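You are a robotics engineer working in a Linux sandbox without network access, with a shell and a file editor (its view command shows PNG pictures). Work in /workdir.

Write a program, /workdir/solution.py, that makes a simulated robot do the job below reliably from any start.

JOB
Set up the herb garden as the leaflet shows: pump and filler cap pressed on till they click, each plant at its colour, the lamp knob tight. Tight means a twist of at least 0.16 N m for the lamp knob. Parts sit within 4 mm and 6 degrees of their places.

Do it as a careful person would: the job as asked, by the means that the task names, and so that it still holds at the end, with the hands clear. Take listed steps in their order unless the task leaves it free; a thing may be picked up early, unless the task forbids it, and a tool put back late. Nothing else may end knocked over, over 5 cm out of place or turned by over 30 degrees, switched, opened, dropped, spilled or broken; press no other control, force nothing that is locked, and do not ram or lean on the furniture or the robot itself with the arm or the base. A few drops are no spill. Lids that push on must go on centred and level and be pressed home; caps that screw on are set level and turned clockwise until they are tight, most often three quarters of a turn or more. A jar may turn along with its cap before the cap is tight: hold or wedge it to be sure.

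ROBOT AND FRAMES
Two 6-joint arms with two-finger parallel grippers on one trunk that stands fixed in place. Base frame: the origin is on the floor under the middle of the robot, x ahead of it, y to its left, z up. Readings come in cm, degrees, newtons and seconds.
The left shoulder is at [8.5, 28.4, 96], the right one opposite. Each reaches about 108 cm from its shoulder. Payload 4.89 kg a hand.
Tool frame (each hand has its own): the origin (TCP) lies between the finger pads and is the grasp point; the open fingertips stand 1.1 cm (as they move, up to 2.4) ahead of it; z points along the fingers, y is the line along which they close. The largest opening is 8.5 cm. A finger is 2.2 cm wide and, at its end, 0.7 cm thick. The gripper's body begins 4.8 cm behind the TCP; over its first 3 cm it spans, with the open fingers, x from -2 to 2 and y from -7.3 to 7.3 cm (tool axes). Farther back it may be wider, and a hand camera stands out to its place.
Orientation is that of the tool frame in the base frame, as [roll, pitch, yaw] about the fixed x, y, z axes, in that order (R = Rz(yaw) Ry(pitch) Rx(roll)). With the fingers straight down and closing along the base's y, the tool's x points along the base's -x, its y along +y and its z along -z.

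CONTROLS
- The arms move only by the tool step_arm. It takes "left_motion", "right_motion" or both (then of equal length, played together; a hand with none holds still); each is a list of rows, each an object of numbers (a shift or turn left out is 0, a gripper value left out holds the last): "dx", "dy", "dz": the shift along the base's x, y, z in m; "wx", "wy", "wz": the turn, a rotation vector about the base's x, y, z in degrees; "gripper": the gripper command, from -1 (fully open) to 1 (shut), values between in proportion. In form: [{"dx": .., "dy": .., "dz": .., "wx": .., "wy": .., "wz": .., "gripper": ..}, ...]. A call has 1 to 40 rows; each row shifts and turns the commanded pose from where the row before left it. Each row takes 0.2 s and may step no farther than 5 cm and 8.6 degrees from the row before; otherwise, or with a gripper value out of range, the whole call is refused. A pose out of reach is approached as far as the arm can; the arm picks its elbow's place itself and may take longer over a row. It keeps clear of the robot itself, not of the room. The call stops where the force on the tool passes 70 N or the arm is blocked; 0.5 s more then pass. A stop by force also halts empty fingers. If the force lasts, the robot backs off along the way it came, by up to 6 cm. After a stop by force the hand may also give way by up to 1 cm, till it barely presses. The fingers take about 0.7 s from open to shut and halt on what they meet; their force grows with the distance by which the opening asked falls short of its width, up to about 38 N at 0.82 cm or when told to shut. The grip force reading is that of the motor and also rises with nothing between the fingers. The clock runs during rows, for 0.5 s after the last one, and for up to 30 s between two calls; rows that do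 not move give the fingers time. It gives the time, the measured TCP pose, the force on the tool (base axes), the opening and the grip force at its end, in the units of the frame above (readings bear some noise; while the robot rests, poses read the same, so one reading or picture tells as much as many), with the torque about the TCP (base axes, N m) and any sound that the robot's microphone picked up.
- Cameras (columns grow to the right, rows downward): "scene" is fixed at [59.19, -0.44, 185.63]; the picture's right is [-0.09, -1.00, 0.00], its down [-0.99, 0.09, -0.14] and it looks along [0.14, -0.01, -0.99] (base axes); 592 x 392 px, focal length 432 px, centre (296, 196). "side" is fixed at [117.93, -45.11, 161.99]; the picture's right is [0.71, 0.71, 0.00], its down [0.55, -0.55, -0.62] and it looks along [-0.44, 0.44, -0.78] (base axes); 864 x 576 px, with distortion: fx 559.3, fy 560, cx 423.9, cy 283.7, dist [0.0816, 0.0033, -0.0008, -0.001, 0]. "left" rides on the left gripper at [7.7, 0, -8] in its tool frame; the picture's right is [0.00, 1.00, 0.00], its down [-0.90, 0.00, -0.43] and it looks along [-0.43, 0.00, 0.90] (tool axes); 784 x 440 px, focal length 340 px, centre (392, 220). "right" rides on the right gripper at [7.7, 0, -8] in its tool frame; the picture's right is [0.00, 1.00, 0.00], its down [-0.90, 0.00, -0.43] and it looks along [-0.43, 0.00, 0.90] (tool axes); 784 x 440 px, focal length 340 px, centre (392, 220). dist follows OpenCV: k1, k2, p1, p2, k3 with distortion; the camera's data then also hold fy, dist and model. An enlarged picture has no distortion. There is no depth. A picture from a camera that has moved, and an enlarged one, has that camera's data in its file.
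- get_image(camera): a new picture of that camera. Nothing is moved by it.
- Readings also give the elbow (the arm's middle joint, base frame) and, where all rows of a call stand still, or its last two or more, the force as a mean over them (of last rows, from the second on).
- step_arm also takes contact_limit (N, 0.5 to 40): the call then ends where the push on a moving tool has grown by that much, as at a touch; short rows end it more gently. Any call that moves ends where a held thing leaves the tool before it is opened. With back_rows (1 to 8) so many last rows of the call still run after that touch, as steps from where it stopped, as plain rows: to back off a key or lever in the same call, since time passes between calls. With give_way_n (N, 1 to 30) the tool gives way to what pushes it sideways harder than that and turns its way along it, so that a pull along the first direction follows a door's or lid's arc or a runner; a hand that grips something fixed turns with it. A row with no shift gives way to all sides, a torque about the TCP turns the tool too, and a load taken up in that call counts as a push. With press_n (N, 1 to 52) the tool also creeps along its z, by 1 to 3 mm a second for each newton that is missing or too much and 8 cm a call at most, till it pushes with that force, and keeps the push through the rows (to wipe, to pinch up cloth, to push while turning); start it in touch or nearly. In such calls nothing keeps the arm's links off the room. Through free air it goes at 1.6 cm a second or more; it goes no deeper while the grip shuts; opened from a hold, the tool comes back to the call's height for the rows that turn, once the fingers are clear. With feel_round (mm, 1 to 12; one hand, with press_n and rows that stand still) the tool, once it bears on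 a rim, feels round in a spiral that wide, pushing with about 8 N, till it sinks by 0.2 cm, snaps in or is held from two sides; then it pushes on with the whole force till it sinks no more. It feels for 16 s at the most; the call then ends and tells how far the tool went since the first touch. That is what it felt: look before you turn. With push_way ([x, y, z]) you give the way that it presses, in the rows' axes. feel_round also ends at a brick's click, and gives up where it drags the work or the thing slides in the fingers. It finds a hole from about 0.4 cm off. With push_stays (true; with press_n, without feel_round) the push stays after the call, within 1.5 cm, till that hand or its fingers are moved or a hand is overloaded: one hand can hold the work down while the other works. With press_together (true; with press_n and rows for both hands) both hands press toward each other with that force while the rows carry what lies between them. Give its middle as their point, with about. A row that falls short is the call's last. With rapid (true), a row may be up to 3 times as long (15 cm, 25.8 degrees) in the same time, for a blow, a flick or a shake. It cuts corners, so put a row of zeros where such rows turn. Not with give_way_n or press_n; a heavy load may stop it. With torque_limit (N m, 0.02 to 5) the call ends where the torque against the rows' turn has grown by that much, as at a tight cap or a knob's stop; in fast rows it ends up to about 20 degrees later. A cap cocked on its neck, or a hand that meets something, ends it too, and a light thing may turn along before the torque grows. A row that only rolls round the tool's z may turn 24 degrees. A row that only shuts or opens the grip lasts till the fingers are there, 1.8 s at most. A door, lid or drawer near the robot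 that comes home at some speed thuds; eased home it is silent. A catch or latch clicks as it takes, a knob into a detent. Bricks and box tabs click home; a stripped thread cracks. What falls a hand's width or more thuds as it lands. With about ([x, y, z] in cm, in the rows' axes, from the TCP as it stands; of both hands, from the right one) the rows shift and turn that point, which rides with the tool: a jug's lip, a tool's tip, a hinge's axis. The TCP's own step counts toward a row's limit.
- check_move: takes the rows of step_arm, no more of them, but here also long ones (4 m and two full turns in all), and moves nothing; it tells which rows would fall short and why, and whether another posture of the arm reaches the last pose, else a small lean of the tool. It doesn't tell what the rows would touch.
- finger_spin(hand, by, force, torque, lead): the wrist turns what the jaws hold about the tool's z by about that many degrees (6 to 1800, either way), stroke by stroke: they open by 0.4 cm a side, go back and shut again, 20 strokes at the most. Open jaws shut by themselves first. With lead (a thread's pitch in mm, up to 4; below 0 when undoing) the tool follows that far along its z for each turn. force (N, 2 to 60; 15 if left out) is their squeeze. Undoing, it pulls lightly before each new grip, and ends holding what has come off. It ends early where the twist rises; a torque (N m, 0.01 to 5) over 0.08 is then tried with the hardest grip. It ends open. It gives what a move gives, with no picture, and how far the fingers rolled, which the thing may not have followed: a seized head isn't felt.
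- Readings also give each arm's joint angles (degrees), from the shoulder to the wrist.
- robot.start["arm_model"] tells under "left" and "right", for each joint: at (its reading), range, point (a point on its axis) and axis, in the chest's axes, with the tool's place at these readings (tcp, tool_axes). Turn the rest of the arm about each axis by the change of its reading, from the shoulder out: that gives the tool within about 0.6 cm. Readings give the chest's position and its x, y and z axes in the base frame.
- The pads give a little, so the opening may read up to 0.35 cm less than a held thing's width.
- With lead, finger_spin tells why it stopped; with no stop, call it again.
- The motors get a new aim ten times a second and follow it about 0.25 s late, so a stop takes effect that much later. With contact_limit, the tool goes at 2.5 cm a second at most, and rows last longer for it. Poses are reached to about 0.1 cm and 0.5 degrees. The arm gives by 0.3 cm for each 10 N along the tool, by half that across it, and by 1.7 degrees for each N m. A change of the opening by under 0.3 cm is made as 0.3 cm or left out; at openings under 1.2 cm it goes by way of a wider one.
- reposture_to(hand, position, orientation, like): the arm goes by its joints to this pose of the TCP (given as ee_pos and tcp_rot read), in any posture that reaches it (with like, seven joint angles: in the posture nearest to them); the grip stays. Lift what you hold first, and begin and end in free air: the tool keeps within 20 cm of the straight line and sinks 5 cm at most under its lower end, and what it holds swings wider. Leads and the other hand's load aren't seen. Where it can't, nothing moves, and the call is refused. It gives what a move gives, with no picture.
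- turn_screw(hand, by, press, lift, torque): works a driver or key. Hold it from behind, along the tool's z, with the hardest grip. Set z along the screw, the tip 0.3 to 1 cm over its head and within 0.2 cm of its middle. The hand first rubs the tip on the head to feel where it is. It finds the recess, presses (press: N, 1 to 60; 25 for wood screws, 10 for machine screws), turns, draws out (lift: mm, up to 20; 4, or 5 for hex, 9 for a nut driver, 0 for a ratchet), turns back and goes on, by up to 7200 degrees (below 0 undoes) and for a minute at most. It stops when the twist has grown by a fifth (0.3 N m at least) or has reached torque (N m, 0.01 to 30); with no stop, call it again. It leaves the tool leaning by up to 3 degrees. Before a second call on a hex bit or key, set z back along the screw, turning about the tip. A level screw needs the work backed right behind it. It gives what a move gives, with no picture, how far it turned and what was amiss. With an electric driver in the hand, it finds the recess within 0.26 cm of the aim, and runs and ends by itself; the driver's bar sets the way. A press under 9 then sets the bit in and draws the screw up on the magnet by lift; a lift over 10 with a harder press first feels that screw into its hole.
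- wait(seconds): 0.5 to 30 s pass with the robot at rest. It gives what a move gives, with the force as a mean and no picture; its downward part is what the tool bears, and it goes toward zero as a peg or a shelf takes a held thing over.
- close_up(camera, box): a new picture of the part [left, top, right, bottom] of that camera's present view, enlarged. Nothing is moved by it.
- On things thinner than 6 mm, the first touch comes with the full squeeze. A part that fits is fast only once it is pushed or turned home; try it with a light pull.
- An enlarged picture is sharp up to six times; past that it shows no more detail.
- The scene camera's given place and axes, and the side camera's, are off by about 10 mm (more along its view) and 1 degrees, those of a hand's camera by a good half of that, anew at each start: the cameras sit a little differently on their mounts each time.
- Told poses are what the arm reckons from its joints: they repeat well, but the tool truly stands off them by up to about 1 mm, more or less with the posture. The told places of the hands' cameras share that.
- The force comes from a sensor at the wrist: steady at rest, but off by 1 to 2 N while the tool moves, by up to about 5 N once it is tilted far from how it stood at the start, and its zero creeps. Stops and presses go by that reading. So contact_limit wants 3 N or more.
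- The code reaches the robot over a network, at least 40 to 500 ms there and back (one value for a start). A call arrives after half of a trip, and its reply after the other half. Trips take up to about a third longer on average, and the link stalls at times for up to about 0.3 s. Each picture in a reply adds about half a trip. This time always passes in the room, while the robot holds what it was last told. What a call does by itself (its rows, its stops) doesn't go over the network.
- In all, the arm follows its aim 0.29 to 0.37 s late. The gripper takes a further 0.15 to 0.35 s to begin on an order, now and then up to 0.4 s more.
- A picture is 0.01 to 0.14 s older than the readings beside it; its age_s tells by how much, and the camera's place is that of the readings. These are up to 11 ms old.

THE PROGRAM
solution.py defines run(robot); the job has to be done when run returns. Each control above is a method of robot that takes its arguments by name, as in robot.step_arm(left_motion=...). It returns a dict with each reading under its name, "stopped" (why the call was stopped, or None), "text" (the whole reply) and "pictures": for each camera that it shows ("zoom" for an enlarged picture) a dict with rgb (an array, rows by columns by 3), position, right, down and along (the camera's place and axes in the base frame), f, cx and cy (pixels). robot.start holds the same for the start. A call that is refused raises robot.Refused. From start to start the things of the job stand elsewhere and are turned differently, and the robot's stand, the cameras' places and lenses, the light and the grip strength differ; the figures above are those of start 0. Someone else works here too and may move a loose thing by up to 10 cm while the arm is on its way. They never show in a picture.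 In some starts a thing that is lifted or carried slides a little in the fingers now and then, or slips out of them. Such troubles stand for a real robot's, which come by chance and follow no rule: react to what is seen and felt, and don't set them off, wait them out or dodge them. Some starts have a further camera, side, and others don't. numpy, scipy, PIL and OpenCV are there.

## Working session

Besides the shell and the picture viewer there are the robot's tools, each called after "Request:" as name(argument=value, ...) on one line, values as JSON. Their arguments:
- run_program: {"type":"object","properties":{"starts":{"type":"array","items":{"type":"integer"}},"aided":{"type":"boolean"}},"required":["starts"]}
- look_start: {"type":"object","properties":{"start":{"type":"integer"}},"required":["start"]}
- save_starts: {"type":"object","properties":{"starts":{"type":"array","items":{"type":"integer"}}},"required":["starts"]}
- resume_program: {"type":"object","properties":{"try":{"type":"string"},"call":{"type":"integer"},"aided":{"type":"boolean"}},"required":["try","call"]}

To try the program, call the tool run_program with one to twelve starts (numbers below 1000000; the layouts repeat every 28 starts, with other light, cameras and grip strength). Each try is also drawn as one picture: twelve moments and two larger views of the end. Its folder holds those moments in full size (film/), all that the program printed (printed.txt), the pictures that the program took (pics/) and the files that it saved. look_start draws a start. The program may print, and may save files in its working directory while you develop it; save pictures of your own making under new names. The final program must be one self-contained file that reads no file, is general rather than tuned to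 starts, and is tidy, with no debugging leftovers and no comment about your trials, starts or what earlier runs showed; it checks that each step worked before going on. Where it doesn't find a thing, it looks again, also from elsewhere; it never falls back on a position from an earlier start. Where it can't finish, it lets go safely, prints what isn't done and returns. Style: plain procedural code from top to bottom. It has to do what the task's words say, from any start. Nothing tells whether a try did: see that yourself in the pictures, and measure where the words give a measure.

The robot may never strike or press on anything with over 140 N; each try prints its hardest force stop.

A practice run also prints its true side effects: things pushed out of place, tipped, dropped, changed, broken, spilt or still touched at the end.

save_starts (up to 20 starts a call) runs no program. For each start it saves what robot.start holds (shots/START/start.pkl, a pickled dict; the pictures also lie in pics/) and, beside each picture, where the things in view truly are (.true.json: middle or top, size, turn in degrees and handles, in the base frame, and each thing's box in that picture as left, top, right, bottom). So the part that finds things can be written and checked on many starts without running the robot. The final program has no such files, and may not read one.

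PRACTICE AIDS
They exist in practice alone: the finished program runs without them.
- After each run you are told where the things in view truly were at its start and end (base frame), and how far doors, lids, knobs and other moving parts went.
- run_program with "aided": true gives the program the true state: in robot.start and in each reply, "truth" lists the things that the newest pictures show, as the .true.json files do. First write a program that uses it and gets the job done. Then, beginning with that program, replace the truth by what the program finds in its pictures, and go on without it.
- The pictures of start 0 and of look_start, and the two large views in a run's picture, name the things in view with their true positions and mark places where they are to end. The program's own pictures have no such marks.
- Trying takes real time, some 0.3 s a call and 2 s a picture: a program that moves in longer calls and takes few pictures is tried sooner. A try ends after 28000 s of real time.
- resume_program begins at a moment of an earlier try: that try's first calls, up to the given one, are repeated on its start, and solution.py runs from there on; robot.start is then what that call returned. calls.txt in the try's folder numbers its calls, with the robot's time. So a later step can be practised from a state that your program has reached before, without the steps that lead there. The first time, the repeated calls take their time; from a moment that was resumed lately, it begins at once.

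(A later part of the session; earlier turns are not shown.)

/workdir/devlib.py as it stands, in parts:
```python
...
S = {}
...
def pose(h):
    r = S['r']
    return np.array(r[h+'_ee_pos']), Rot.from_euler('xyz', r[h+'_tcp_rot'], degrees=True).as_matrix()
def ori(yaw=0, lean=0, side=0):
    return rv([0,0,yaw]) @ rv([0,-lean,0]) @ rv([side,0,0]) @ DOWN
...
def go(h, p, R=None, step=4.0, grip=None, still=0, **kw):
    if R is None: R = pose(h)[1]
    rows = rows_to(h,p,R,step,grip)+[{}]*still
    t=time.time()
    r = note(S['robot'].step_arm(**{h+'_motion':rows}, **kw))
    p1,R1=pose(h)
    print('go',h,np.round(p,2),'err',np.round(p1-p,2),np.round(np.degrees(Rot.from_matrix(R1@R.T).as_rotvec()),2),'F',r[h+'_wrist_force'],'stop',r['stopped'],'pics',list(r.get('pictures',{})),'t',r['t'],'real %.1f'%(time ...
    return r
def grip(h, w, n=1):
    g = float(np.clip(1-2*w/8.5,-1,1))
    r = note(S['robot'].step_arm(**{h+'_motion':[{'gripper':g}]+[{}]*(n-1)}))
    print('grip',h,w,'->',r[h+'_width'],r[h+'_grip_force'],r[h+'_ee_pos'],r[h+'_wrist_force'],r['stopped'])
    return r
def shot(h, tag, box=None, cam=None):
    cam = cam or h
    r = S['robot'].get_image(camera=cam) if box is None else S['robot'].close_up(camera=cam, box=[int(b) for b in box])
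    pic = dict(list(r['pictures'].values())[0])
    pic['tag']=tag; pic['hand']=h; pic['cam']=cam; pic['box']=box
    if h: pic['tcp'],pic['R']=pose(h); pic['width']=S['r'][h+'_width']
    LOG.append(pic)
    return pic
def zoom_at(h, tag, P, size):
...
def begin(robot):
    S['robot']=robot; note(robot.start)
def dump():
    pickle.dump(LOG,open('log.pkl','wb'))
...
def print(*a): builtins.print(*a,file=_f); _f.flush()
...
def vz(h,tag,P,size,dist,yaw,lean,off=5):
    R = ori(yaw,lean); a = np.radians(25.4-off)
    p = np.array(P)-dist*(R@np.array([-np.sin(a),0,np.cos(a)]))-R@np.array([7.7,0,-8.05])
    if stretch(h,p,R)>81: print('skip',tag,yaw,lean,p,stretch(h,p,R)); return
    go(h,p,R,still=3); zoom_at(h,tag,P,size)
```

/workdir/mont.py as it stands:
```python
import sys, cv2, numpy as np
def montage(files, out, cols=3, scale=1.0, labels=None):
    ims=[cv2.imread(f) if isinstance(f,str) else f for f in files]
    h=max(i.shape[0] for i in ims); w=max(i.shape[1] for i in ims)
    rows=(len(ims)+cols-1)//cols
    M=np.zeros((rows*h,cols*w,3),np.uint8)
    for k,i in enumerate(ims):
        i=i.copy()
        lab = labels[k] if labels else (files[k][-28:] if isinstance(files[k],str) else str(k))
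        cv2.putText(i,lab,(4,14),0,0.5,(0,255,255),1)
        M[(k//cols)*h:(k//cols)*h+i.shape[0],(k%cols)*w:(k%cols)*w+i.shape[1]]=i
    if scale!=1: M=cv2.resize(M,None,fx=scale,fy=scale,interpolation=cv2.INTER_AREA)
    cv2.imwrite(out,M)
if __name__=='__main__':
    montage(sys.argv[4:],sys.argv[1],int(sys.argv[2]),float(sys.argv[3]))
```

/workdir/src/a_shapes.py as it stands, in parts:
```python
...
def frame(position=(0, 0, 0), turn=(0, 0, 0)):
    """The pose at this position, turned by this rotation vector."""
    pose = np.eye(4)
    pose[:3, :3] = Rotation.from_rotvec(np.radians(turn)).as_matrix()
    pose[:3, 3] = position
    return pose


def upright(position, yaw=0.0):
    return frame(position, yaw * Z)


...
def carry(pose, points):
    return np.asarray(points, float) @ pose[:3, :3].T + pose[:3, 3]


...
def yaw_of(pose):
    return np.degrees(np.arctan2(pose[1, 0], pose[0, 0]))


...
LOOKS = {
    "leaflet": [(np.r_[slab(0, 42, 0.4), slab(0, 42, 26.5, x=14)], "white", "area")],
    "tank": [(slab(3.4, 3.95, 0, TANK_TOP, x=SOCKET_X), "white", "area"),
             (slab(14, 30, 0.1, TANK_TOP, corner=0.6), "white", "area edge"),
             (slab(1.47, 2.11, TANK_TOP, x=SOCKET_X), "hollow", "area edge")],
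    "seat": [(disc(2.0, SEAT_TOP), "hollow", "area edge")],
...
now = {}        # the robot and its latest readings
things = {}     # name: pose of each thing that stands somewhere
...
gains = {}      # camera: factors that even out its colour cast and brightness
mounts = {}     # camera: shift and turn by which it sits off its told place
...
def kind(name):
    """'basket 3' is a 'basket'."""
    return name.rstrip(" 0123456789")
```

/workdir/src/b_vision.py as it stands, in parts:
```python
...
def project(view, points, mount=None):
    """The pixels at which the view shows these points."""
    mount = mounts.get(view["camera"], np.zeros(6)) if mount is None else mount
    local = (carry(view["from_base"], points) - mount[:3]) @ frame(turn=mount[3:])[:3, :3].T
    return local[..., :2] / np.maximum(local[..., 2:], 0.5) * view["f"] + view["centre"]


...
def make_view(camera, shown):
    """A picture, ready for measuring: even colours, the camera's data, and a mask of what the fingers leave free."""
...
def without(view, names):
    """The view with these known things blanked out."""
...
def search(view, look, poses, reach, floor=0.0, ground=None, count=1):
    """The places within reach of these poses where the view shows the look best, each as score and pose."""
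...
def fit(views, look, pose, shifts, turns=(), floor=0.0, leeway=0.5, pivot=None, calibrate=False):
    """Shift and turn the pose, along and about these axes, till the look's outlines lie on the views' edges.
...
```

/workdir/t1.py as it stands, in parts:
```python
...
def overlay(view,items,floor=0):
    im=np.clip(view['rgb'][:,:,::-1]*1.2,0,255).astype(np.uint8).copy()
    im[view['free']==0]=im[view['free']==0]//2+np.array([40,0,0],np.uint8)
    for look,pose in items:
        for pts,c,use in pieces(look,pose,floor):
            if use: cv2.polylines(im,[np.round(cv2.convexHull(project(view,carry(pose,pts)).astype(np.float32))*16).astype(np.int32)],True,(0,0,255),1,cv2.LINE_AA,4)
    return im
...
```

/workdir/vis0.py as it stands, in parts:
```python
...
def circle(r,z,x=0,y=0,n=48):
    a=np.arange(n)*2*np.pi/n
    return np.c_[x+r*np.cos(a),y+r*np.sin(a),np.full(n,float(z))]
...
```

View /workdir/start0/pics/000_scene.png

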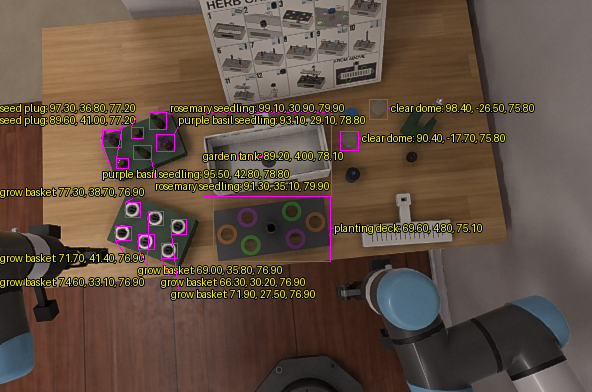

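View /workdir/start0/pics/000_side.png

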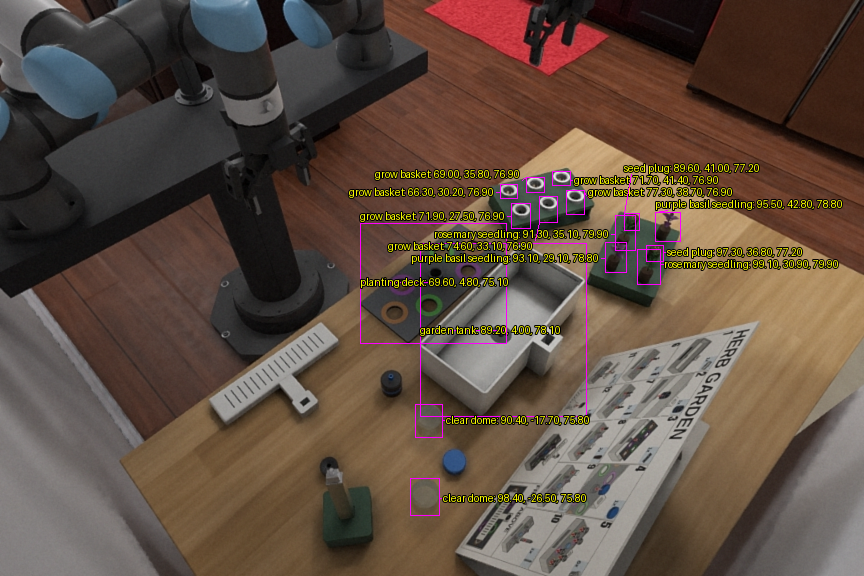

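```bash
cd /workdir && python3 -c "
import pickle
s=pickle.load(open('shots/0/start.pkl','rb'))
print(s.keys())
print(s['arm_model'])
print(s['text'][:1500])
for k,v in s['pictures'].items(): print(k,{a:b for a,b in v.items() if a!='rgb'})
"; cat e3.py e4.py; cat runs/006_start0/calls.txt | head -40; ls v
```

```text
dict_keys(['stopped', 'text', 't', 'left_ee_pos', 'left_tcp_rot', 'left_wrist_force', 'left_wrist_torque', 'left_width', 'left_grip_force', 'left_joint angles', 'left_elbow', 'right_ee_pos', 'right_tcp_rot', 'right_wrist_force', 'right_wrist_torque', 'right_width', 'right_grip_force', 'right_joint angles', 'right_elbow', 'chest position', 'chest axes', 'pictures', 'arm_model'])
{'left': {'at': [-10.3, 11.62, 0.0, 88.74, 100.33, 90.01, -10.33], 'range': [[-170.0, 170.0], [-95.0, 112.0], [0.0, 0.0], [2.0, 164.0], [-66.0, 273.0], [-170.0, 170.0], [-175.0, 175.0]], 'point': [[6.0, 42.0, 0.0], [8.47, 28.42, 0.0], [8.47, 28.42, 0.0], [14.55, 42.84, 41.63], [52.49, 49.74, 34.58], [54.76, 37.24, 34.58], [64.59, 39.03, 24.58]], 'axis': [[0.0, 0.0, -1.0], [-0.1789, 0.9839, 0.0], [0.0, 0.0, 0.0], [-0.1789, 0.9839, 0.0], [0.1789, -0.9839, 0.0], [0.9839, 0.1789, -0.0004], [0.0004, 0.0, 1.0]], 'slides': [False, False, False, False, False, False, False], 'tcp': [64.59, 39.03, 10.37], 'tool_axes': [[-1.0, 0.0005, 0.0004], [0.0005, 1.0, 0.0], [-0.0004, 0.0, -1.0]]}, 'right': {'at': [15.19, 8.97, 0.0, 101.38, 110.34, 90.01, 15.21], 'range': [[-170.0, 170.0], [-95.0, 112.0], [0.0, 0.0], [2.0, 164.0], [-66.0, 273.0], [-170.0, 170.0], [-175.0, 175.0]], 'point': [[6.0, -42.0, 0.0], [2.39, -28.68, 0.0], [2.39, -28.68, 0.0], [12.21, -39.59, 41.98], [47.68, -29.96, 28.35], [44.36, -17.7, 28.35], [54.0, -15.09, 18.34]], 'axis': [[0.0, 0.0, 1.0], [-0.262, 0.9651, 0.0], [0.0, 0.0, 0.0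], [-0.262, 0.9651, 0.0], [0.262, -0.9651, 0.0], [-0.9651, -0.262, 0.0003], [-0.0002, -0.0002, -1.0]], 'slides': [False, False, False, False, False, False, False], 'tcp': [54.0, -15.09, 4.14], 'tool_axes': [[-1.0, 0.0003, 0.0002], [0.0003, 1.0, -0.0002], [-0.0002, -0.0002, -1.0]]}}
t: 0.0
left_ee_pos: [64.58, 39.03, 106.37]
left_tcp_rot: [-180.0, 0.0, -180.0]
left_wrist_force: [0.0, 0.0, 0.0]
left_wrist_torque: [0.0, 0.0, 0.0]
left_width: 8.53
left_grip_force: 0.0
left_joint angles: [-10.3, 11.6, 0.0, 88.7, 100.3, 90.0, -10.3]
left_elbow: [14.51, 42.79, 137.61]
right_ee_pos: [53.99, -15.09, 100.14]
right_tcp_rot: [-180.0, 0.0, 180.0]
right_wrist_force: [0.0, 0.0, 0.0]
right_wrist_torque: [0.0, 0.0, 0.0]
right_width: 8.53
right_grip_force: 0.0
right_joint angles: [15.2, 9.0, 0.0, 101.4, 110.3, 90.0, 15.2]
right_elbow: [12.21, -39.61, 138.01]
chest position: [0.0, 0.01, 96.01]
chest axes: [[1.0, 0.0, 0.0], [0.0, 1.0, 0.0], [0.0, 0.0, 1.0]]
scene {'position': array([ 59.19,  -0.44, 185.63]), 'right': array([-0.092 , -0.9958,  0.    ]), 'down': array([-0.9856,  0.0911, -0.1425]), 'along': array([ 0.1419, -0.0131, -0.9898]), 'f': 431.5, 'cx': 296.0, 'cy': 196.0, 'age_s': 0.061}
right {'position': array([ 46.29, -15.18, 108.17]), 'right': array([0.0023, 1.    , 0.    ]), 'down': array([ 0.903 , -0.0021,  0.4297]), 'along': array([ 4.297e-01, -9.000e-04, -9.030e-01]), 'f': 339.5, 'cx': 392.0, 'cy': 220.0, 'age_s': 0.039}
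left {'position': array([ 56.9 ,  39.02, 114.49]), 'right': array([2.7e-03, 1.0e+00, 7.0e-04]), 'down': array([ 0.903 , -0.0026,  0.4296]), 'along': array([ 4.296e-01, -5.000e-04, -9.030e-01]), 'f': 339.5, 'cx': 392.0, 'cy': 220.0, 'age_s': 0.052}
side {'position': array([117.93, -45.11, 161.99]), 'right': array([0.7065, 0.7077, 0.    ]), 'down': array([ 0.5542, -0.5532, -0.6219]), 'along': array([-0.4402,  0.4394, -0.7831]), 'f': 559.3, 'cx': 423.9, 'cy': 283.7, 'fy': 560.0, 'dist': array([ 0.0816,  0.0033, -0.0008, -0.001 ,  0.    ]), 'model': 'radial', 'age_s': 0.089}
def say(r): print('   ',[l for l in r['text'].split('\n') if not l.startswith(('left','right','chest','t:'))], r['right_ee_pos'], r['right_wrist_force'], r['right_width'], {k:r[k] for k in r if not k.startswith(('left','right','chest','t','pictures'))})
def run(robot):
    begin(robot)
    go('left',[55,42,108],ori())
    h='right'
    go(h,[81,-27,85],ori(90))
    go(h,[76,-17,85],ori(90))
    for w in (0.0,1.4,2.2,3.6,4.4,6.0):
        grip(h,w,2); go(h,[73,-15,77.5],ori(0))
        r=go(h,[73,-15,74.5],step=0.1,contact_limit=5); say(r)
        r=note(robot.wait(seconds=0.5)); print('touch',w,r[h+'_width'],r[h+'_ee_pos'],r[h+'_wrist_force'])
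        go(h,[73,-15,79])
        shot(h,'fingers')
    R=ori(20,12)
    P=np.array([81.156,-17.671,77.4])
    go(h,P+[0,0,6],R,grip=1-2*5.6/8.5); go(h,P,R,step=1.5,still=2); grip(h,0); 
    go(h,P+[0,0,12],R,still=2); shot(h,'pumpheld')
    T=np.array([87.512,3.716,77.4+.75])
    go(h,T+[0,0,11],R); go(h,T+[0,0,2],R,step=1.5,still=2); shot(h,'pumpover')
    r=go(h,T+[0,0,-.5],R,step=.1,contact_limit=6); say(r)
    r=note(robot.step_arm(right_motion=[{}]*10,press_n=30,push_way=[0,0,-1])); say(r)
    r=note(robot.step_arm(right_motion=[{}]*5)); say(r)
    grip(h,5.4); go(h,T+[0,0,12],R,still=2); shot(h,'pumpdone')
    P=np.array([69.59,4.67,77.05]); R=ori(20,12)
    go(h,P+[0,0,6],R); go(h,P,R,step=1.5,still=2); grip(h,0)
    go(h,P+[0,0,10],R,still=2); shot(h,'deckheld')
    T=np.array([87.52,3.72,P[2]+7.65]); R=ori(22.2,12)
    go(h,T+[0,0,2.5],R,still=2); shot(h,'deckover')
    r=go(h,T+[0,0,-.6],R,step=.1,contact_limit=6); say(r)
    shot(h,'deckin')
    r=go(h,T+[-14,0,0],R,step=1); say(r)
    grip(h,5.4); go(h,T+[-14,0,12],R,still=2); shot(h,'deckdone')
    go(h,[60,-30,105],ori())
    dump()
def say(r): print('   ',r['right_ee_pos'], r['right_wrist_force'], r['right_wrist_torque'], r['right_width'], r.get('heard'))
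def run(robot):
    begin(robot)
    h='right'
    go('left',[55,42,108],ori())
    P=np.array([69.59,4.67,77.05]); R=ori(20,12)
    go(h,P+[0,0,14],R,grip=1-2*5.4/8.5);go(h,P+[0,0,6],R); go(h,P,R,step=1.5,still=2); grip(h,0)
    for i in range(5):
        r=go(h,P+[0,0,1+i],R,still=2); say(r)
    shot(h,'deckheld')
    r=go(h,P+[0,0,10],R,still=10); say(r)
    T=np.array([87.52,3.72,P[2]+7.65]); R=ori(22.2,12)
    go(h,T+[0,0,2.5],R,still=2); shot(h,'deckover')
    r=go(h,T+[0,0,-.6],R,step=.1,contact_limit=6); say(r)
    shot(h,'deckin')
    z=pose(h)[0][2]
    r=go(h,[T[0]-15,T[1],z],R,step=1); say(r)
    grip(h,5.4); go(h,T+[-15,0,12],R,still=2); shot(h,'deckdone')
    go(h,[60,-30,105],ori())
    dump()
1 1.4 s step_arm
2 3.5 s step_arm
3 4.8 s step_arm
4 6.7 s step_arm
5 8.9 s step_arm
6 10.2 s step_arm
7 11.5 s step_arm
8 12.8 s step_arm
9 14.1 s step_arm
10 15.4 s step_arm
11 15.4 s get_image
12 18.6 s step_arm
13 20.7 s step_arm
14 20.8 s get_image
15 25.8 s step_arm
16 25.9 s get_image
17 29.8 s step_arm
18 31.3 s step_arm
19 33.0 s step_arm
20 33.1 s get_image
21 35.8 s step_arm
a.png
b.png
c.png
```

```bash
cd /workdir && cat > t2.py <<'EOF'
exec(open('t1.py').read().split("if __name__")[0])
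def survey(view):
    things.clear(); out=[]
    for name,yaws,ground in [("leaflet",range(-12,13,4),None),("deck",range(-40,41,4),None),("tank",range(-40,41,4),None),("lamp",range(-180,180,6),"wood"),
                      ("basket rack",range(-90,90,6),"wood"),("plant rack",range(-90,90,6),"wood"),("block",range(0,90,10),"wood"),("cap",[0],"wood"),("pump",[0],"wood"),("knob",[0],"wood"),("dome 1",[0],"wood"),("dome 2",[0],"wood")]:
        t=time.time()
        r=search(without(view,things),LOOKS[kind(name)],[upright([90,0,74],a) for a in yaws],(32,56),ground=ground,count=3)
        s,p=r[0]; things[name]=p
        out.append('%s %.2f/%.2f (%.0f,%.0f,%.0f)'%(name,s,r[1][0],p[0,3],p[1,3],yaw_of(p)))
    return out
ims=[]
for n in range(14):
    st=pickle.load(open(f'shots/{n}/start.pkl','rb')); gains.clear()
    v=make_view('scene',st['pictures']['scene']); t=time.time()
    print(n,' | '.join(survey(v)),round(time.time()-t,1))
    ims.append(overlay(v,[(LOOKS[kind(k)],p) for k,p in things.items()]))
montage(ims[:6],'v/a.png',3,1); montage(ims[6:],'v/b.png',3,1)
EOF
python3 t2.py
```

```text
0 leaflet 0.82/0.76 (102,-7,4) | deck 0.62/0.20 (67,5,4) | tank 0.76/0.59 (85,4,4) | lamp 0.66/0.39 (72,-30,0) | basket rack 0.79/0.78 (91,36,18) | plant rack 0.62/0.34 (70,35,-24) | block 0.80/0.80 (90,-36,50) | cap 0.61/0.12 (95,-19,0) | pump 0.77/0.27 (79,-17,0) | knob 0.82/0.41 (83,-33,0) | dome 1 0.99/0.99 (88,-17,0) | dome 2 0.99/0.23 (96,-26,0) 12.5
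1 leaflet 0.39/0.38 (124,-31,0) | deck 0.67/0.24 (69,11,0) | tank 0.77/0.60 (90,5,12) | lamp 0.58/0.42 (77,-29,6) | basket rack 0.78/0.51 (92,35,0) | plant rack 0.38/0.28 (76,41,-12) | block 0.82/0.82 (105,-26,30) | cap 0.67/0.13 (84,-23,0) | pump 0.81/0.27 (88,-17,0) | knob 0.79/0.39 (87,-35,0) | dome 1 0.99/0.99 (94,-16,0) | dome 2 0.99/0.52 (91,-24,0) 11.0
2 leaflet 0.52/0.44 (107,11,-8) | deck 0.62/0.53 (70,5,4) | tank 0.76/0.57 (91,8,0) | lamp 0.23/0.21 (71,35,-168) | basket rack 0.77/0.63 (90,39,6) | plant rack 0.54/0.35 (73,41,0) | block 0.81/0.50 (105,-22,0) | cap 0.60/0.17 (87,-25,0) | pump 0.78/0.26 (87,-13,0) | knob 0.76/0.38 (92,-34,0) | dome 1 0.99/0.99 (95,-16,0) | dome 2 0.99/0.43 (93,-27,0) 9.0
3 leaflet 0.50/0.46 (108,12,4) | deck 0.61/0.21 (75,1,0) | tank 0.65/0.57 (91,6,0) | lamp 0.39/0.31 (81,-34,-6) | basket rack 0.73/0.63 (96,39,12) | plant rack 0.47/0.35 (76,34,24) | block 0.80/0.71 (109,-22,70) | cap 0.58/0.20 (90,-24,0) | pump 0.60/0.26 (90,-14,0) | knob 0.75/0.31 (90,-30,0) | dome 1 0.98/0.98 (98,-29,0) | dome 2 0.98/0.36 (99,-17,0) 11.3
4 leaflet 0.43/0.36 (104,4,0) | deck 0.60/0.57 (74,1,-4) | tank 0.78/0.57 (91,4,4) | lamp 0.31/0.28 (61,-22,-174) | basket rack 0.78/0.71 (87,34,6) | plant rack 0.62/0.38 (69,30,6) | block 0.79/0.78 (105,-34,80) | cap 0.62/0.22 (87,-27,0) | pump 0.80/0.40 (85,-18,0) | knob 0.34/0.32 (67,-32,0) | dome 1 1.00/0.98 (94,-15,0) | dome 2 0.98/0.26 (93,-25,0) 11.7
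5 leaflet 0.42/0.30 (106,-0,-12) | deck 0.65/0.41 (72,2,4) | tank 0.72/0.57 (90,3,0) | lamp 0.22/0.22 (77,24,90) | basket rack 0.74/0.72 (73,30,-6) | plant rack 0.74/0.58 (90,30,0) | block 0.82/0.72 (101,-37,80) | cap 0.61/0.16 (86,-25,0) | pump 0.74/0.28 (85,-18,0) | knob 0.81/0.39 (89,-36,0) | dome 1 0.99/0.98 (94,-19,0) | dome 2 0.98/0.45 (94,-27,0) 9.8
6 leaflet 0.53/0.43 (104,10,4) | deck 0.61/0.35 (73,4,-4) | tank 0.77/0.56 (90,0,0) | lamp 0.52/0.36 (76,-34,0) | basket rack 0.63/0.49 (90,35,-24) | plant rack 0.35/0.25 (72,33,6) | block 0.80/0.39 (104,-32,30) | cap 0.58/0.11 (89,-22,0) | pump 0.65/0.26 (83,-19,0) | knob 0.82/0.35 (87,-40,0) | dome 1 0.99/0.98 (96,-19,0) | dome 2 0.98/0.38 (92,-32,0) 9.6
7 leaflet 0.59/0.28 (103,1,0) | deck 0.66/0.23 (69,1,-4) | tank 0.76/0.58 (88,2,8) | lamp 0.67/0.41 (75,-31,-6) | basket rack 0.79/0.65 (87,32,18) | plant rack 0.49/0.31 (69,36,6) | block 0.82/0.76 (104,-30,70) | cap 0.68/0.10 (81,-27,0) | pump 0.81/0.27 (84,-18,0) | knob 0.86/0.29 (84,-33,0) | dome 1 0.99/0.99 (92,-30,0) | dome 2 0.99/0.28 (93,-19,0) 10.2
8 leaflet 0.47/0.42 (106,11,0) | deck 0.62/0.51 (67,2,0) | tank 0.75/0.54 (89,3,4) | lamp 0.22/0.22 (66,42,174) | basket rack 0.70/0.70 (87,32,-18) | plant rack 0.58/0.40 (69,34,0) | block 0.81/0.48 (99,-38,10) | cap 0.60/0.14 (87,-28,0) | pump 0.69/0.25 (84,-21,0) | knob 0.75/0.36 (86,-33,0) | dome 1 0.98/0.98 (90,-20,0) | dome 2 0.98/0.49 (94,-29,0) 9.1
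9 leaflet 0.55/0.50 (103,5,0) | deck 0.61/0.35 (69,10,0) | tank 0.71/0.49 (89,4,0) | lamp 0.50/0.33 (76,-20,0) | basket rack 0.72/0.72 (91,36,6) | plant rack 0.45/0.41 (73,39,24) | block 0.81/0.72 (107,-27,50) | cap 0.63/0.12 (87,-27,0) | pump 0.63/0.28 (87,-16,0) | knob 0.82/0.38 (97,-38,0) | dome 1 0.98/0.91 (95,-26,0) | dome 2 0.91/0.32 (94,-16,0) 9.9
10 leaflet 0.56/0.54 (103,11,0) | deck 0.60/0.17 (70,4,0) | tank 0.67/0.55 (86,1,-4) | lamp 0.52/0.43 (76,-32,0) | basket rack 0.66/0.63 (87,32,0) | plant rack 0.50/0.35 (71,34,0) | block 0.77/0.39 (91,-39,70) | cap 0.55/0.11 (90,-27,0) | pump 0.75/0.27 (84,-20,0) | knob 0.83/0.36 (84,-36,0) | dome 1 0.98/0.98 (98,-18,0) | dome 2 0.98/0.68 (99,-26,0) 9.6
11 leaflet 0.54/0.52 (103,-4,-8) | deck 0.64/0.48 (67,2,0) | tank 0.78/0.60 (84,2,4) | lamp 0.61/0.37 (77,-26,6) | basket rack 0.81/0.77 (93,36,24) | plant rack 0.63/0.35 (73,34,-24) | block 0.78/0.76 (97,-34,70) | cap 0.54/0.09 (83,-25,0) | pump 0.78/0.29 (83,-18,0) | knob 0.84/0.17 (84,-30,0) | dome 1 0.98/0.98 (92,-17,0) | dome 2 0.98/0.61 (89,-24,0) 14.1
12 leaflet 0.48/0.48 (102,1,8) | deck 0.60/0.43 (68,5,-4) | tank 0.75/0.62 (88,2,-4) | lamp 0.24/0.24 (71,32,-162) | basket rack 0.79/0.78 (73,38,6) | plant rack 0.79/0.40 (90,35,12) | block 0.75/0.75 (90,-36,20) | cap 0.51/0.15 (83,-27,0) | pump 0.75/0.27 (83,-19,0) | knob 0.80/0.41 (83,-35,0) | dome 1 0.97/0.97 (95,-20,0) | dome 2 0.97/0.72 (90,-28,0) 10.9
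13 leaflet 0.46/0.43 (105,-2,-8) | deck 0.66/0.49 (70,4,0) | tank 0.78/0.52 (91,3,0) | lamp 0.23/0.23 (71,35,-180) | basket rack 0.77/0.75 (73,33,-12) | plant rack 0.74/0.61 (92,33,12) | block 0.82/0.78 (103,-38,60) | cap 0.22/0.12 (85,-27,0) | pump 0.76/0.28 (81,-20,0) | knob 0.83/0.37 (91,-40,0) | dome 1 0.99/0.99 (95,-18,0) | dome 2 0.99/0.34 (96,-29,0) 14.1
```

View /workdir/v/b.png

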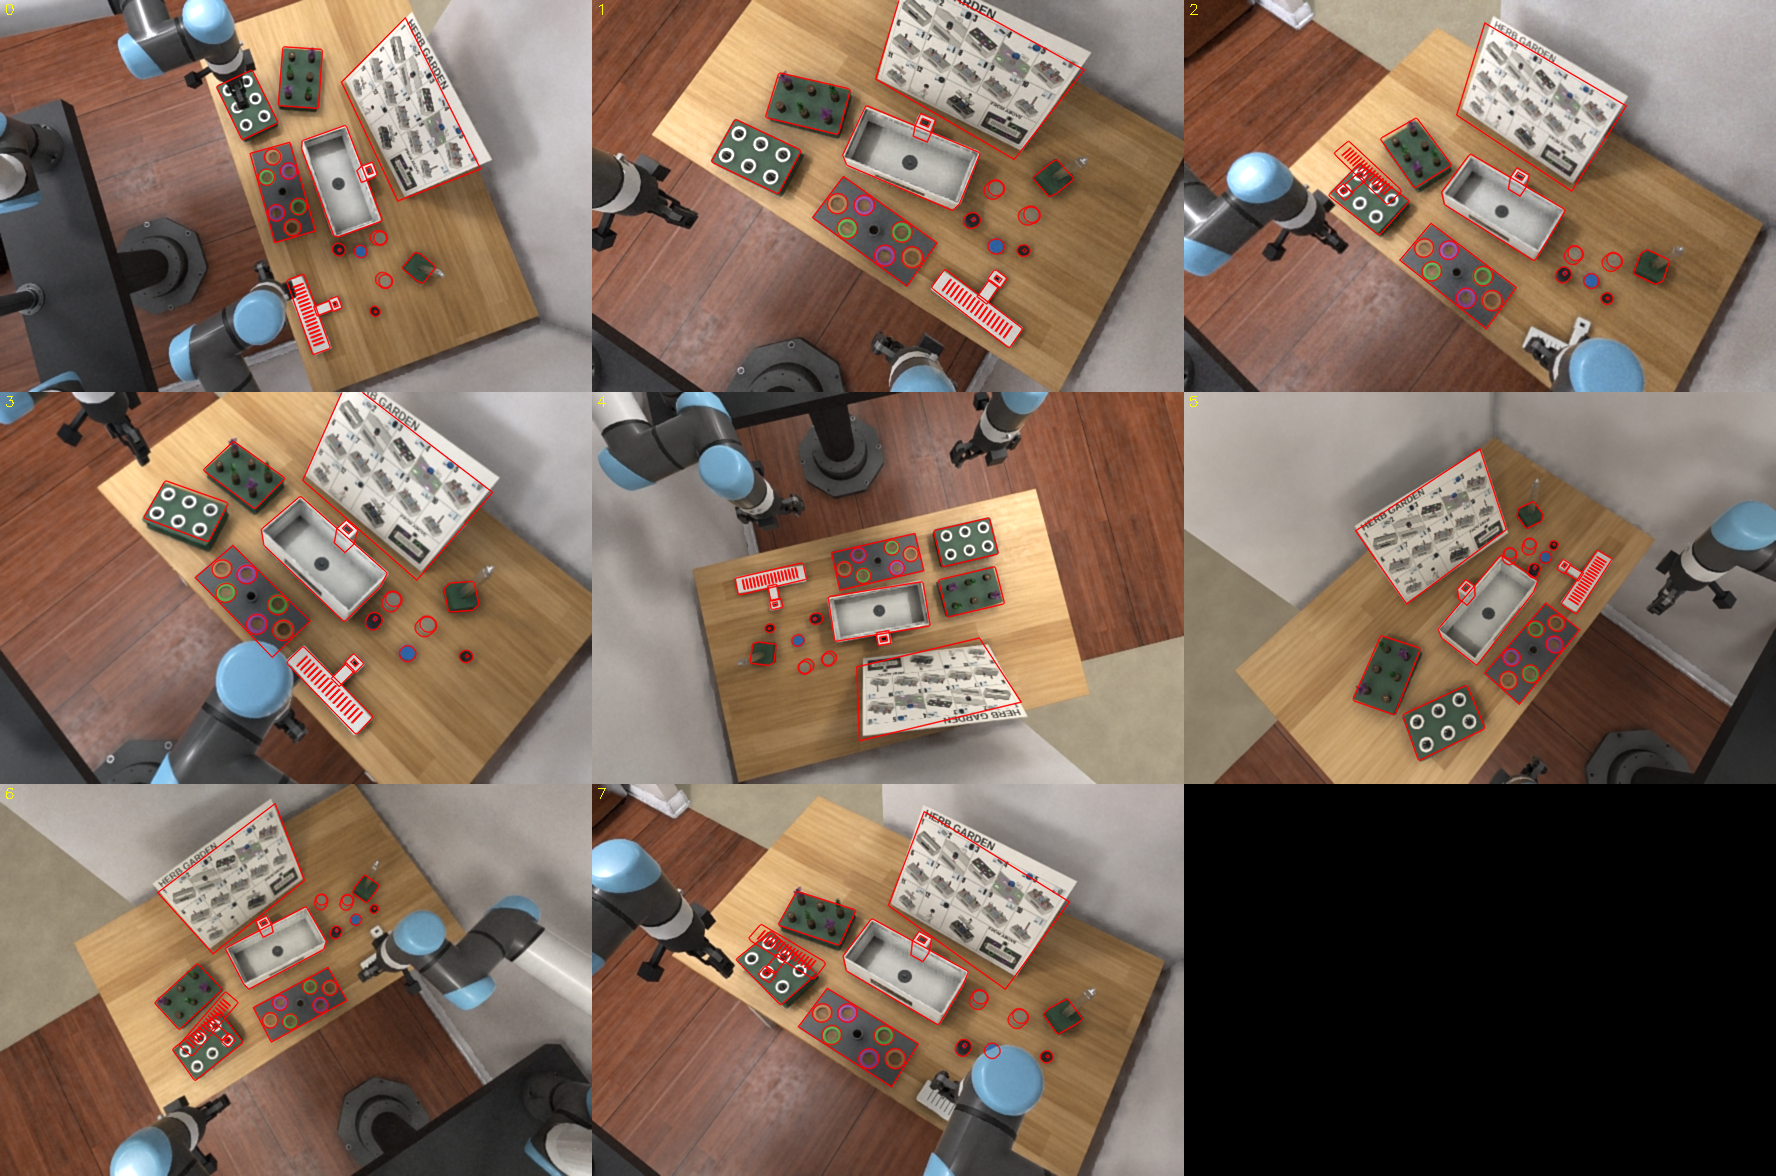

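```bash
cd /workdir && cat > e5.py <<'EOF'
def say(r,h='right'): print('   ',r[h+'_ee_pos'], r[h+'_wrist_force'], r[h+'_wrist_torque'], r[h+'_width'], r.get('heard'))
def run(robot):
    begin(robot)
    go('left',[62,24,108],ori(-90,64.6),still=2)
    h='right'
    for yaw,w in ((90,8.5),(90,4.4),(90,1.4),(0,4.4)):
        go(h,[62,-5,100],ori(yaw),grip=1-2*w/8.5,still=4)
        p=shot('left','hand%d_%.1f'%(yaw,w)); p['otcp'],p['oR']=pose(h); p['owidth']=S['r']['right_width']
    go('left',[55,42,108],ori())
    go(h,[70,-30,104],ori(-38,30))
    P=np.array([92.4,-36.5,89.0]); R=ori(-38,30)
    vz(h,'block',[92.4,-36.5,78],9,22,-38,0,0)
    go(h,[70,-25,104],ori(-38,30))
    T=P-1.3*R[:,2]
    go(h,T-8*R[:,2],R,still=2); shot(h,'postlook')
    go(h,T,R,step=1,still=2); say(grip(h,0)); shot(h,'postgrip')
    R2=ori(-23,30); r=go(h,P-1.3*R2[:,2],R2,still=2); say(r); shot(h,'postturn')
    r=go(h,T,R,still=2); say(r)
    r=go(h,T+[0,0,6],R,step=1,still=2); say(r); shot(h,'postup'); zoom_at(h,'foot',[92.4,-36.5,79],8)
    r=go(h,T+[-5,4,6],R,step=1,still=2); say(r); shot(h,'postaside'); zoom_at(h,'hole',[92.4,-36.5,77.6],8)
    r=go(h,[66,-5,100],ori(0,30),still=2); say(r); shot(h,'postfree')
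    go('left',[66,18,90],ori(-90,64.6),still=2)
    p=shot('left','postside'); p['otcp'],p['oR']=pose(h); zoom_at('left','postfoot',[66.6,-5,85.5],5)
    dump()
EOF
cat devlib.py e5.py > solution.py
```

```text
(no output)
```

Request:
run_program(starts=[0], aided=true)

```text
start 0: the program ran to its end; ended at 49 s after 33 calls; force stops 0; side effects: herb post is still touched; picture: runs/007_start0/film.png
truly, at the start (base frame, cm): garden tank middle [89.2, 4.0, 78.1], turned -85.0 degrees; planting deck middle [69.6, 4.8, 75.1], turned -88.0 degrees; grow basket middle [71.7, 41.4, 76.9], turned -116.0 degrees; purple basil seedling middle [95.5, 42.8, 78.8], turned -73.0 degrees; grow basket middle [69.0, 35.8, 76.9], turned -116.0 degrees; purple basil seedling middle [93.1, 29.1, 78.8], turned -23.0 degrees; grow basket middle [66.3, 30.2, 76.9], turned -116.0 degrees; rosemary seedling middle [99.1, 30.9, 79.9], turned 27.0 degrees; grow basket middle [77.3, 38.7, 76.9], turned -116.0 degrees; rosemary seedling middle [91.3, 35.1, 79.9], turned 77.0 degrees; grow basket middle [74.6, 33.1, 76.9], turned -116.0 degrees; seed plug middle [89.6, 41.0, 77.2], turned 127.0 degrees; grow basket middle [71.9, 27.5, 76.9], turned -116.0 degrees; seed plug middle [97.3, 36.8, 77.2], turned 177.0 degrees; clear dome middle [90.4, -17.7, 75.8], turned -64.0 degrees; clear dome middle [98.4, -26.5, 75.8], turned -104.0 degrees
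truly, at the end (base frame, cm): garden tank middle [89.2, 4.0, 78.1], turned -85.0 degrees; planting deck middle [69.6, 4.8, 75.1], turned -88.0 degrees; grow basket middle [71.7, 41.4, 76.9], turned -116.0 degrees; purple basil seedling middle [95.5, 42.8, 78.8], turned -73.0 degrees; grow basket middle [69.0, 35.8, 76.9], turned -116.0 degrees; purple basil seedling middle [93.1, 29.1, 78.8], turned -23.0 degrees; grow basket middle [66.3, 30.2, 76.9], turned -116.0 degrees; rosemary seedling middle [99.1, 30.9, 79.9], turned 27.0 degrees; grow basket middle [77.3, 38.7, 76.9], turned -116.0 degrees; rosemary seedling middle [91.3, 35.1, 79.9], turned 77.0 degrees; grow basket middle [74.6, 33.1, 76.9], turned -116.0 degrees; seed plug middle [89.6, 41.0, 77.2], turned 127.0 degrees; grow basket middle [71.9, 27.5, 76.9], turned -116.0 degrees; seed plug middle [97.3, 36.8, 77.2], turned 177.0 degrees; clear dome middle [90.4, -17.7, 75.8], turned -64.0 degrees; clear dome middle [98.4, -26.5, 75.8], turned -104.0 degrees
```

```bash
cd /workdir && cut -c1-170 runs/007_start0/out.txt && python3 -c "
import pickle
from mont import montage
L=pickle.load(open('runs/007_start0/log.pkl','rb'))
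montage([p['rgb'][:,:,::-1].copy() for p in L[4:]],'v/a.png',3,.8,[p['tag'] for p in L[4:]])
"
```

```text
go left [ 62  24 108] err [0.07 0.01 0.09] [ 0.1   0.04 -0.09] F [-1.0, 1.2, 0.3] stop None pics [] t 4.0 real 1.1
go right [ 62  -5 100] err [ 0.01 -0.03  0.04] [-0.2  0.1 -0.1] F [-0.5, -0.3, -0.1] stop None pics [] t 7.9 real 1.0
go right [ 62  -5 100] err [ 0.   -0.03  0.04] [ 0.3  0.1 -0.1] F [-1.1, 0.1, 0.2] stop None pics [] t 9.7 real 0.5
go right [ 62  -5 100] err [ 0.    0.06 -0.06] [-0.1 -0.2  0.2] F [-0.3, -0.4, 0.4] stop None pics [] t 11.5 real 0.5
go right [ 62  -5 100] err [0.   0.07 0.02] [-0.1 -0.1 -0.1] F [0.0, -0.3, -0.1] stop None pics [] t 15.5 real 1.3
go left [ 55  42 108] err [ 0.09 -0.02 -0.09] [ 0.2 -0.3 -0.1] F [0.8, -0.4, -0.8] stop None pics [] t 19.1 real 0.9
go right [ 70 -30 104] err [-0.01 -0.06  0.08] [ 0.33 -0.14 -0.  ] F [0.0, 1.6, -1.3] stop None pics [] t 21.4 real 0.6
go right [ 91.03 -35.43  89.82] err [ 0.03  0.03 -0.04] [-0.36  0.03  0.3 ] F [-0.7, 0.3, 0.4] stop None pics [] t 24.1 real 0.9
go right [ 70 -25 104] err [-0.01  0.06 -0.03] [ 0.27 -0.21  0.2 ] F [0.2, 1.9, -0.4] stop None pics [] t 26.2 real 0.7
go right [ 88.74 -33.64  97.05] err [-0.03 -0.07  0.03] [-0.08  0.32 -0.25] F [-0.6, 1.6, -0.7] stop None pics [] t 28.6 real 0.7
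go right [ 91.89 -36.1   90.13] err [-0.03 -0.02 -0.01] [-0.12 -0.16  0.3 ] F [-0.3, 1.5, -1.1] stop None pics [] t 31.6 real 0.9
grip right 0 -> 2.0 37.7 [91.85, -36.11, 90.14] [-0.4, 2.0, -0.8] None
    [91.85, -36.11, 90.14] [-0.4, 2.0, -0.8] [-0.18, -0.13, -0.09] 2.0 None
go right [ 91.8  -36.25  90.13] err [0.02 0.03 0.03] [-0.08  0.25 -0.4 ] F [-0.9, 1.1, -1.4] stop None pics [] t 34.7 real 0.9
    [91.82, -36.22, 90.16] [-0.9, 1.1, -1.4] [-0.2, -0.2, -0.11] 2.0 None
go right [ 91.89 -36.1   90.13] err [ 0.02 -0.03  0.02] [ 0.01 -0.26  0.3 ] F [-0.6, 1.0, -0.8] stop None pics [] t 36.3 real 1.0
    [91.91, -36.13, 90.15] [-0.6, 1.0, -0.8] [-0.2, -0.2, 0.0] 2.0 None
go right [ 91.89 -36.1   96.13] err [ 0.04  0.06 -0.02] [ 0.19  0.1  -0.15] F [-0.2, 1.7, -1.9] stop None pics [] t 38.6 real 1.3
    [91.93, -36.04, 96.11] [-0.2, 1.7, -1.9] [-0.19, -0.06, -0.11] 2.0 None
go right [ 86.89 -32.1   96.13] err [-0.07 -0.07 -0.05] [ 0.19  0.1  -0.05] F [0.1, 0.7, -1.8] stop None pics [] t 41.3 real 1.2
    [86.82, -32.17, 96.08] [0.1, 0.7, -1.8] [-0.07, -0.02, -0.06] 2.0 None
go right [ 66  -5 100] err [0.07 0.05 0.08] [-0.09 -0.3  -0.05] F [-0.5, 1.6, -1.7] stop None pics [] t 44.4 real 1.6
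    [66.07, -4.95, 100.08] [-0.5, 1.6, -1.7] [-0.13, -0.1, -0.13] 2.0 None
go left [66 18 90] err [-0.01  0.01 -0.02] [ 0.2   0.22 -0.05] F [-1.1, 1.2, -0.2] stop None pics [] t 48.4 real 2.1
```

View /workdir/v/a.png

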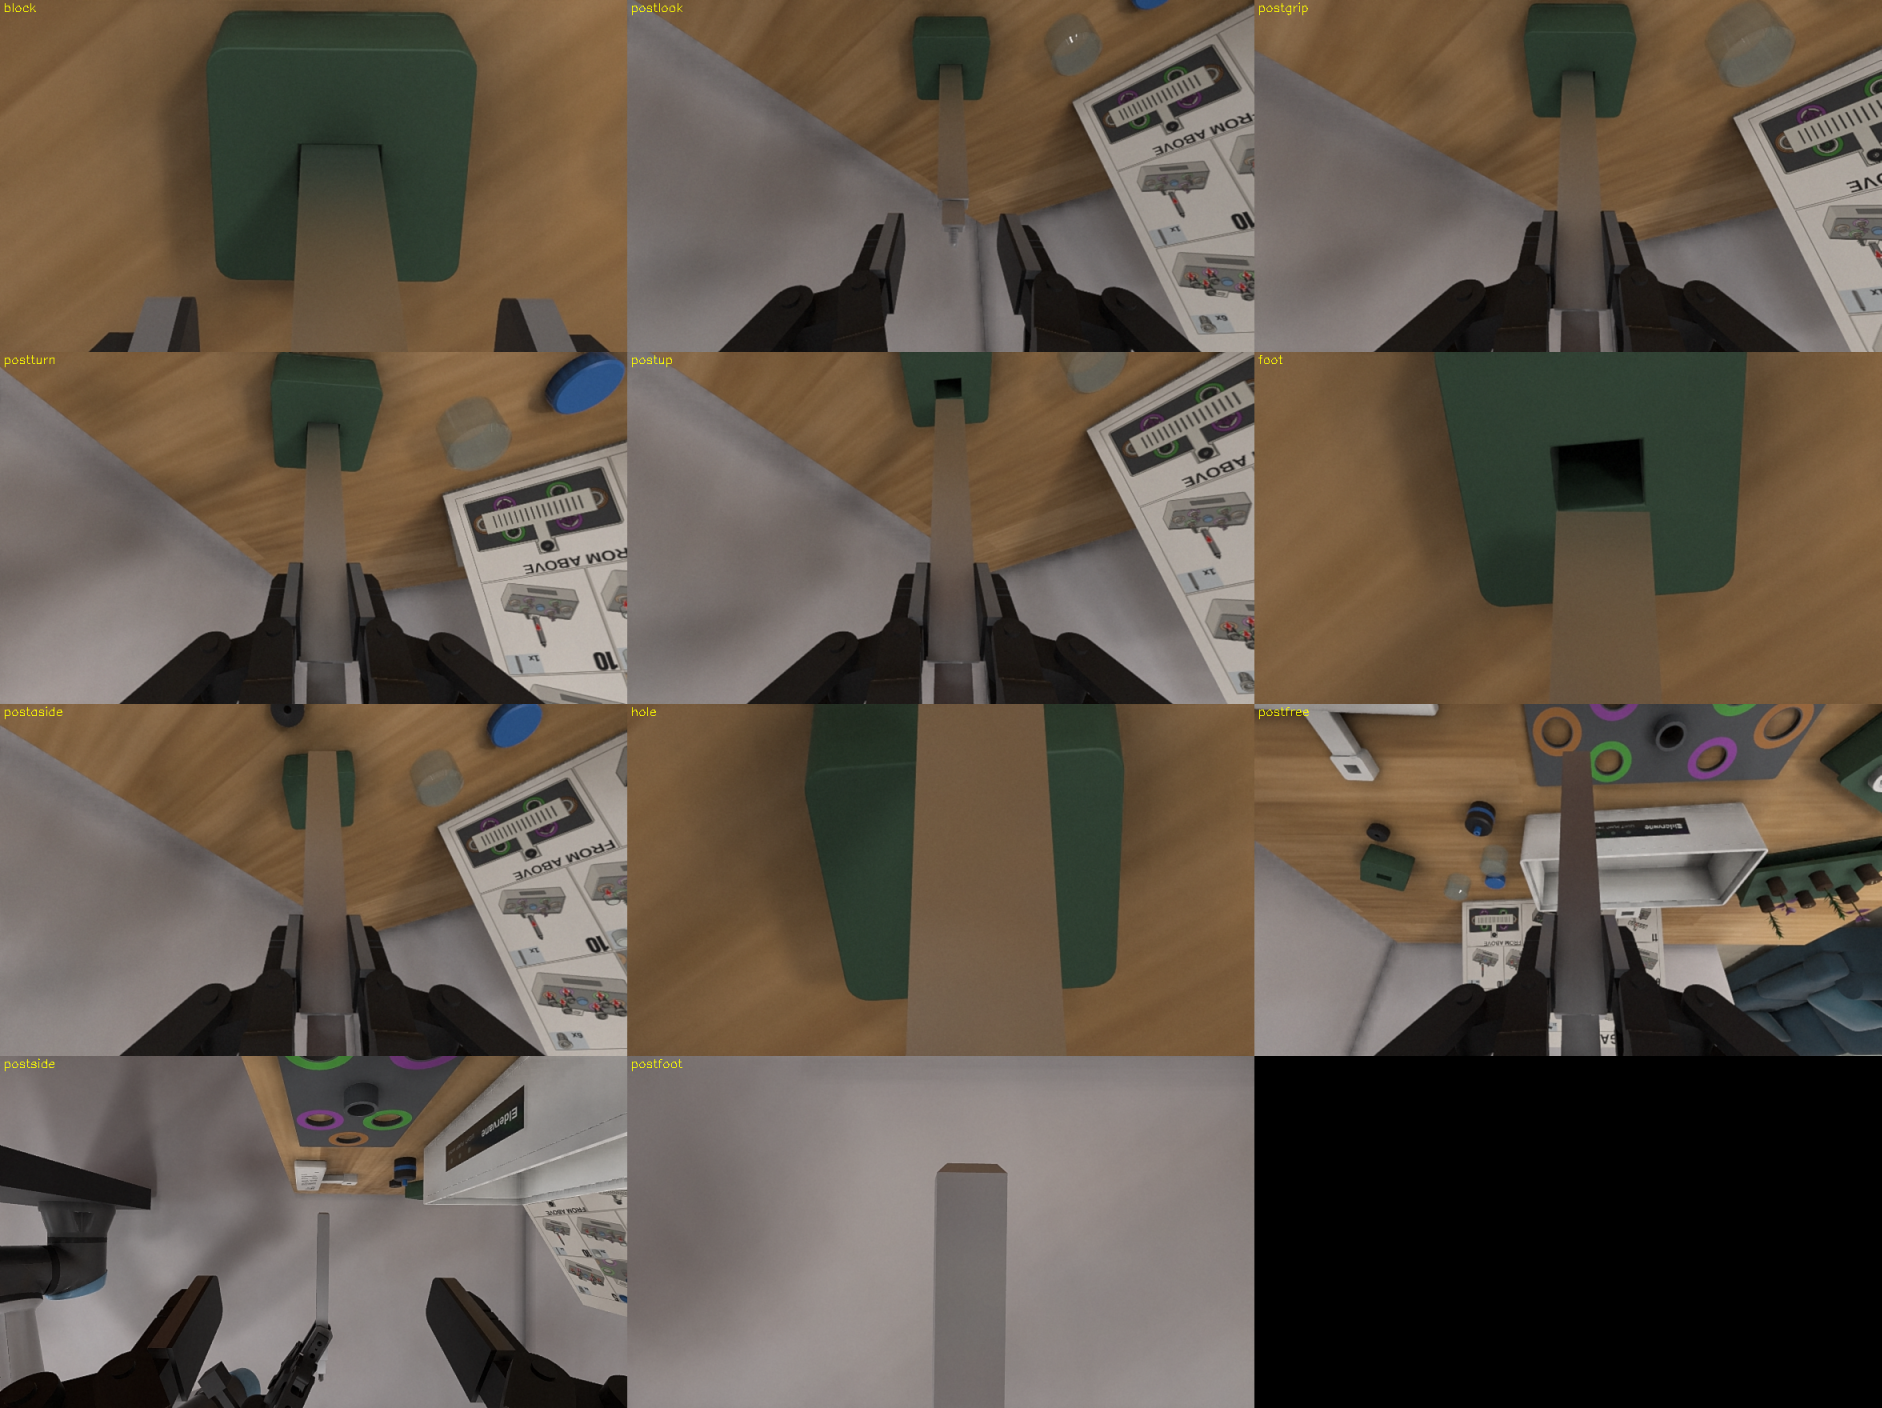

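```bash
cd /workdir && cat > t3.py <<'EOF'
exec(open('t1.py').read().split("if __name__")[0])
L=pickle.load(open('runs/007_start0/log.pkl','rb')); L4=pickle.load(open('runs/004_start0/log.pkl','rb'))
def V(p):
    T=frame(p['tcp']); T[:3,:3]=p['R']; globals()['tool']=lambda h:T; now[p['cam']+'_width']=p['width']; return make_view(p['cam'],p)
for cam in ('right','left'):
    idx=[i for i,p in enumerate(L4) if p['cam']==cam][:6]
    vs=[V(L4[i]) for i in idx]
    p,q=fit(vs,LOOKS['deck'],upright([69.6,4.7,74],2),[X,Y,Z],[Z],leeway=1.0,calibrate=True); print(cam,idx,q,p[:3,3],mounts[cam])
pickle.dump((mounts,gains),open('m0.pkl','wb'))
ims=[]
for p in L[:4]:
    v=V(p); T=frame(p['otcp']); T[:3,:3]=p['oR']
    im=np.clip((v['rgb'][:,:,::-1]/255)**.6*300,0,255).astype(np.uint8); k=3
    im=cv2.resize(im,None,fx=k,fy=k,interpolation=cv2.INTER_CUBIC)
    ax=0 if p['tag'].startswith('hand0') else 1
    for a in range(-12,13,2):
        for b in range(-18,5,2):
            q=np.zeros(3); q[ax]=a; q[2]=b
            u=((project(v,carry(T,q))+.5)*k).astype(int)
            cv2.circle(im,tuple(map(int,u)),3 if a and b else 5,(0,0,255) if a and b else (0,255,0),-1)
    c=((project(v,carry(T,[0,0,-5]))+.5)*k).astype(int)
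    ims.append(im[max(c[1]-330,0):c[1]+430,c[0]-450:c[0]+450])
montage(ims,'v/a.png',2,.9,[p['tag'] for p in L[:4]])
EOF
python3 t3.py
```

```text
right [0, 1, 2, 3, 4, 5] 1.0 [69.58851778  4.67184023 73.99979028] [-0.48068244 -0.01054149 -0.36181268  0.13544467  0.11678117  0.30321312]
left [41, 42, 43, 44, 45, 46] 1.0 [69.54674229  4.7815497  74.11537201] [-0.67671336  0.63244903  0.43103784 -0.72451477 -0.77277806  1.07730071]
```

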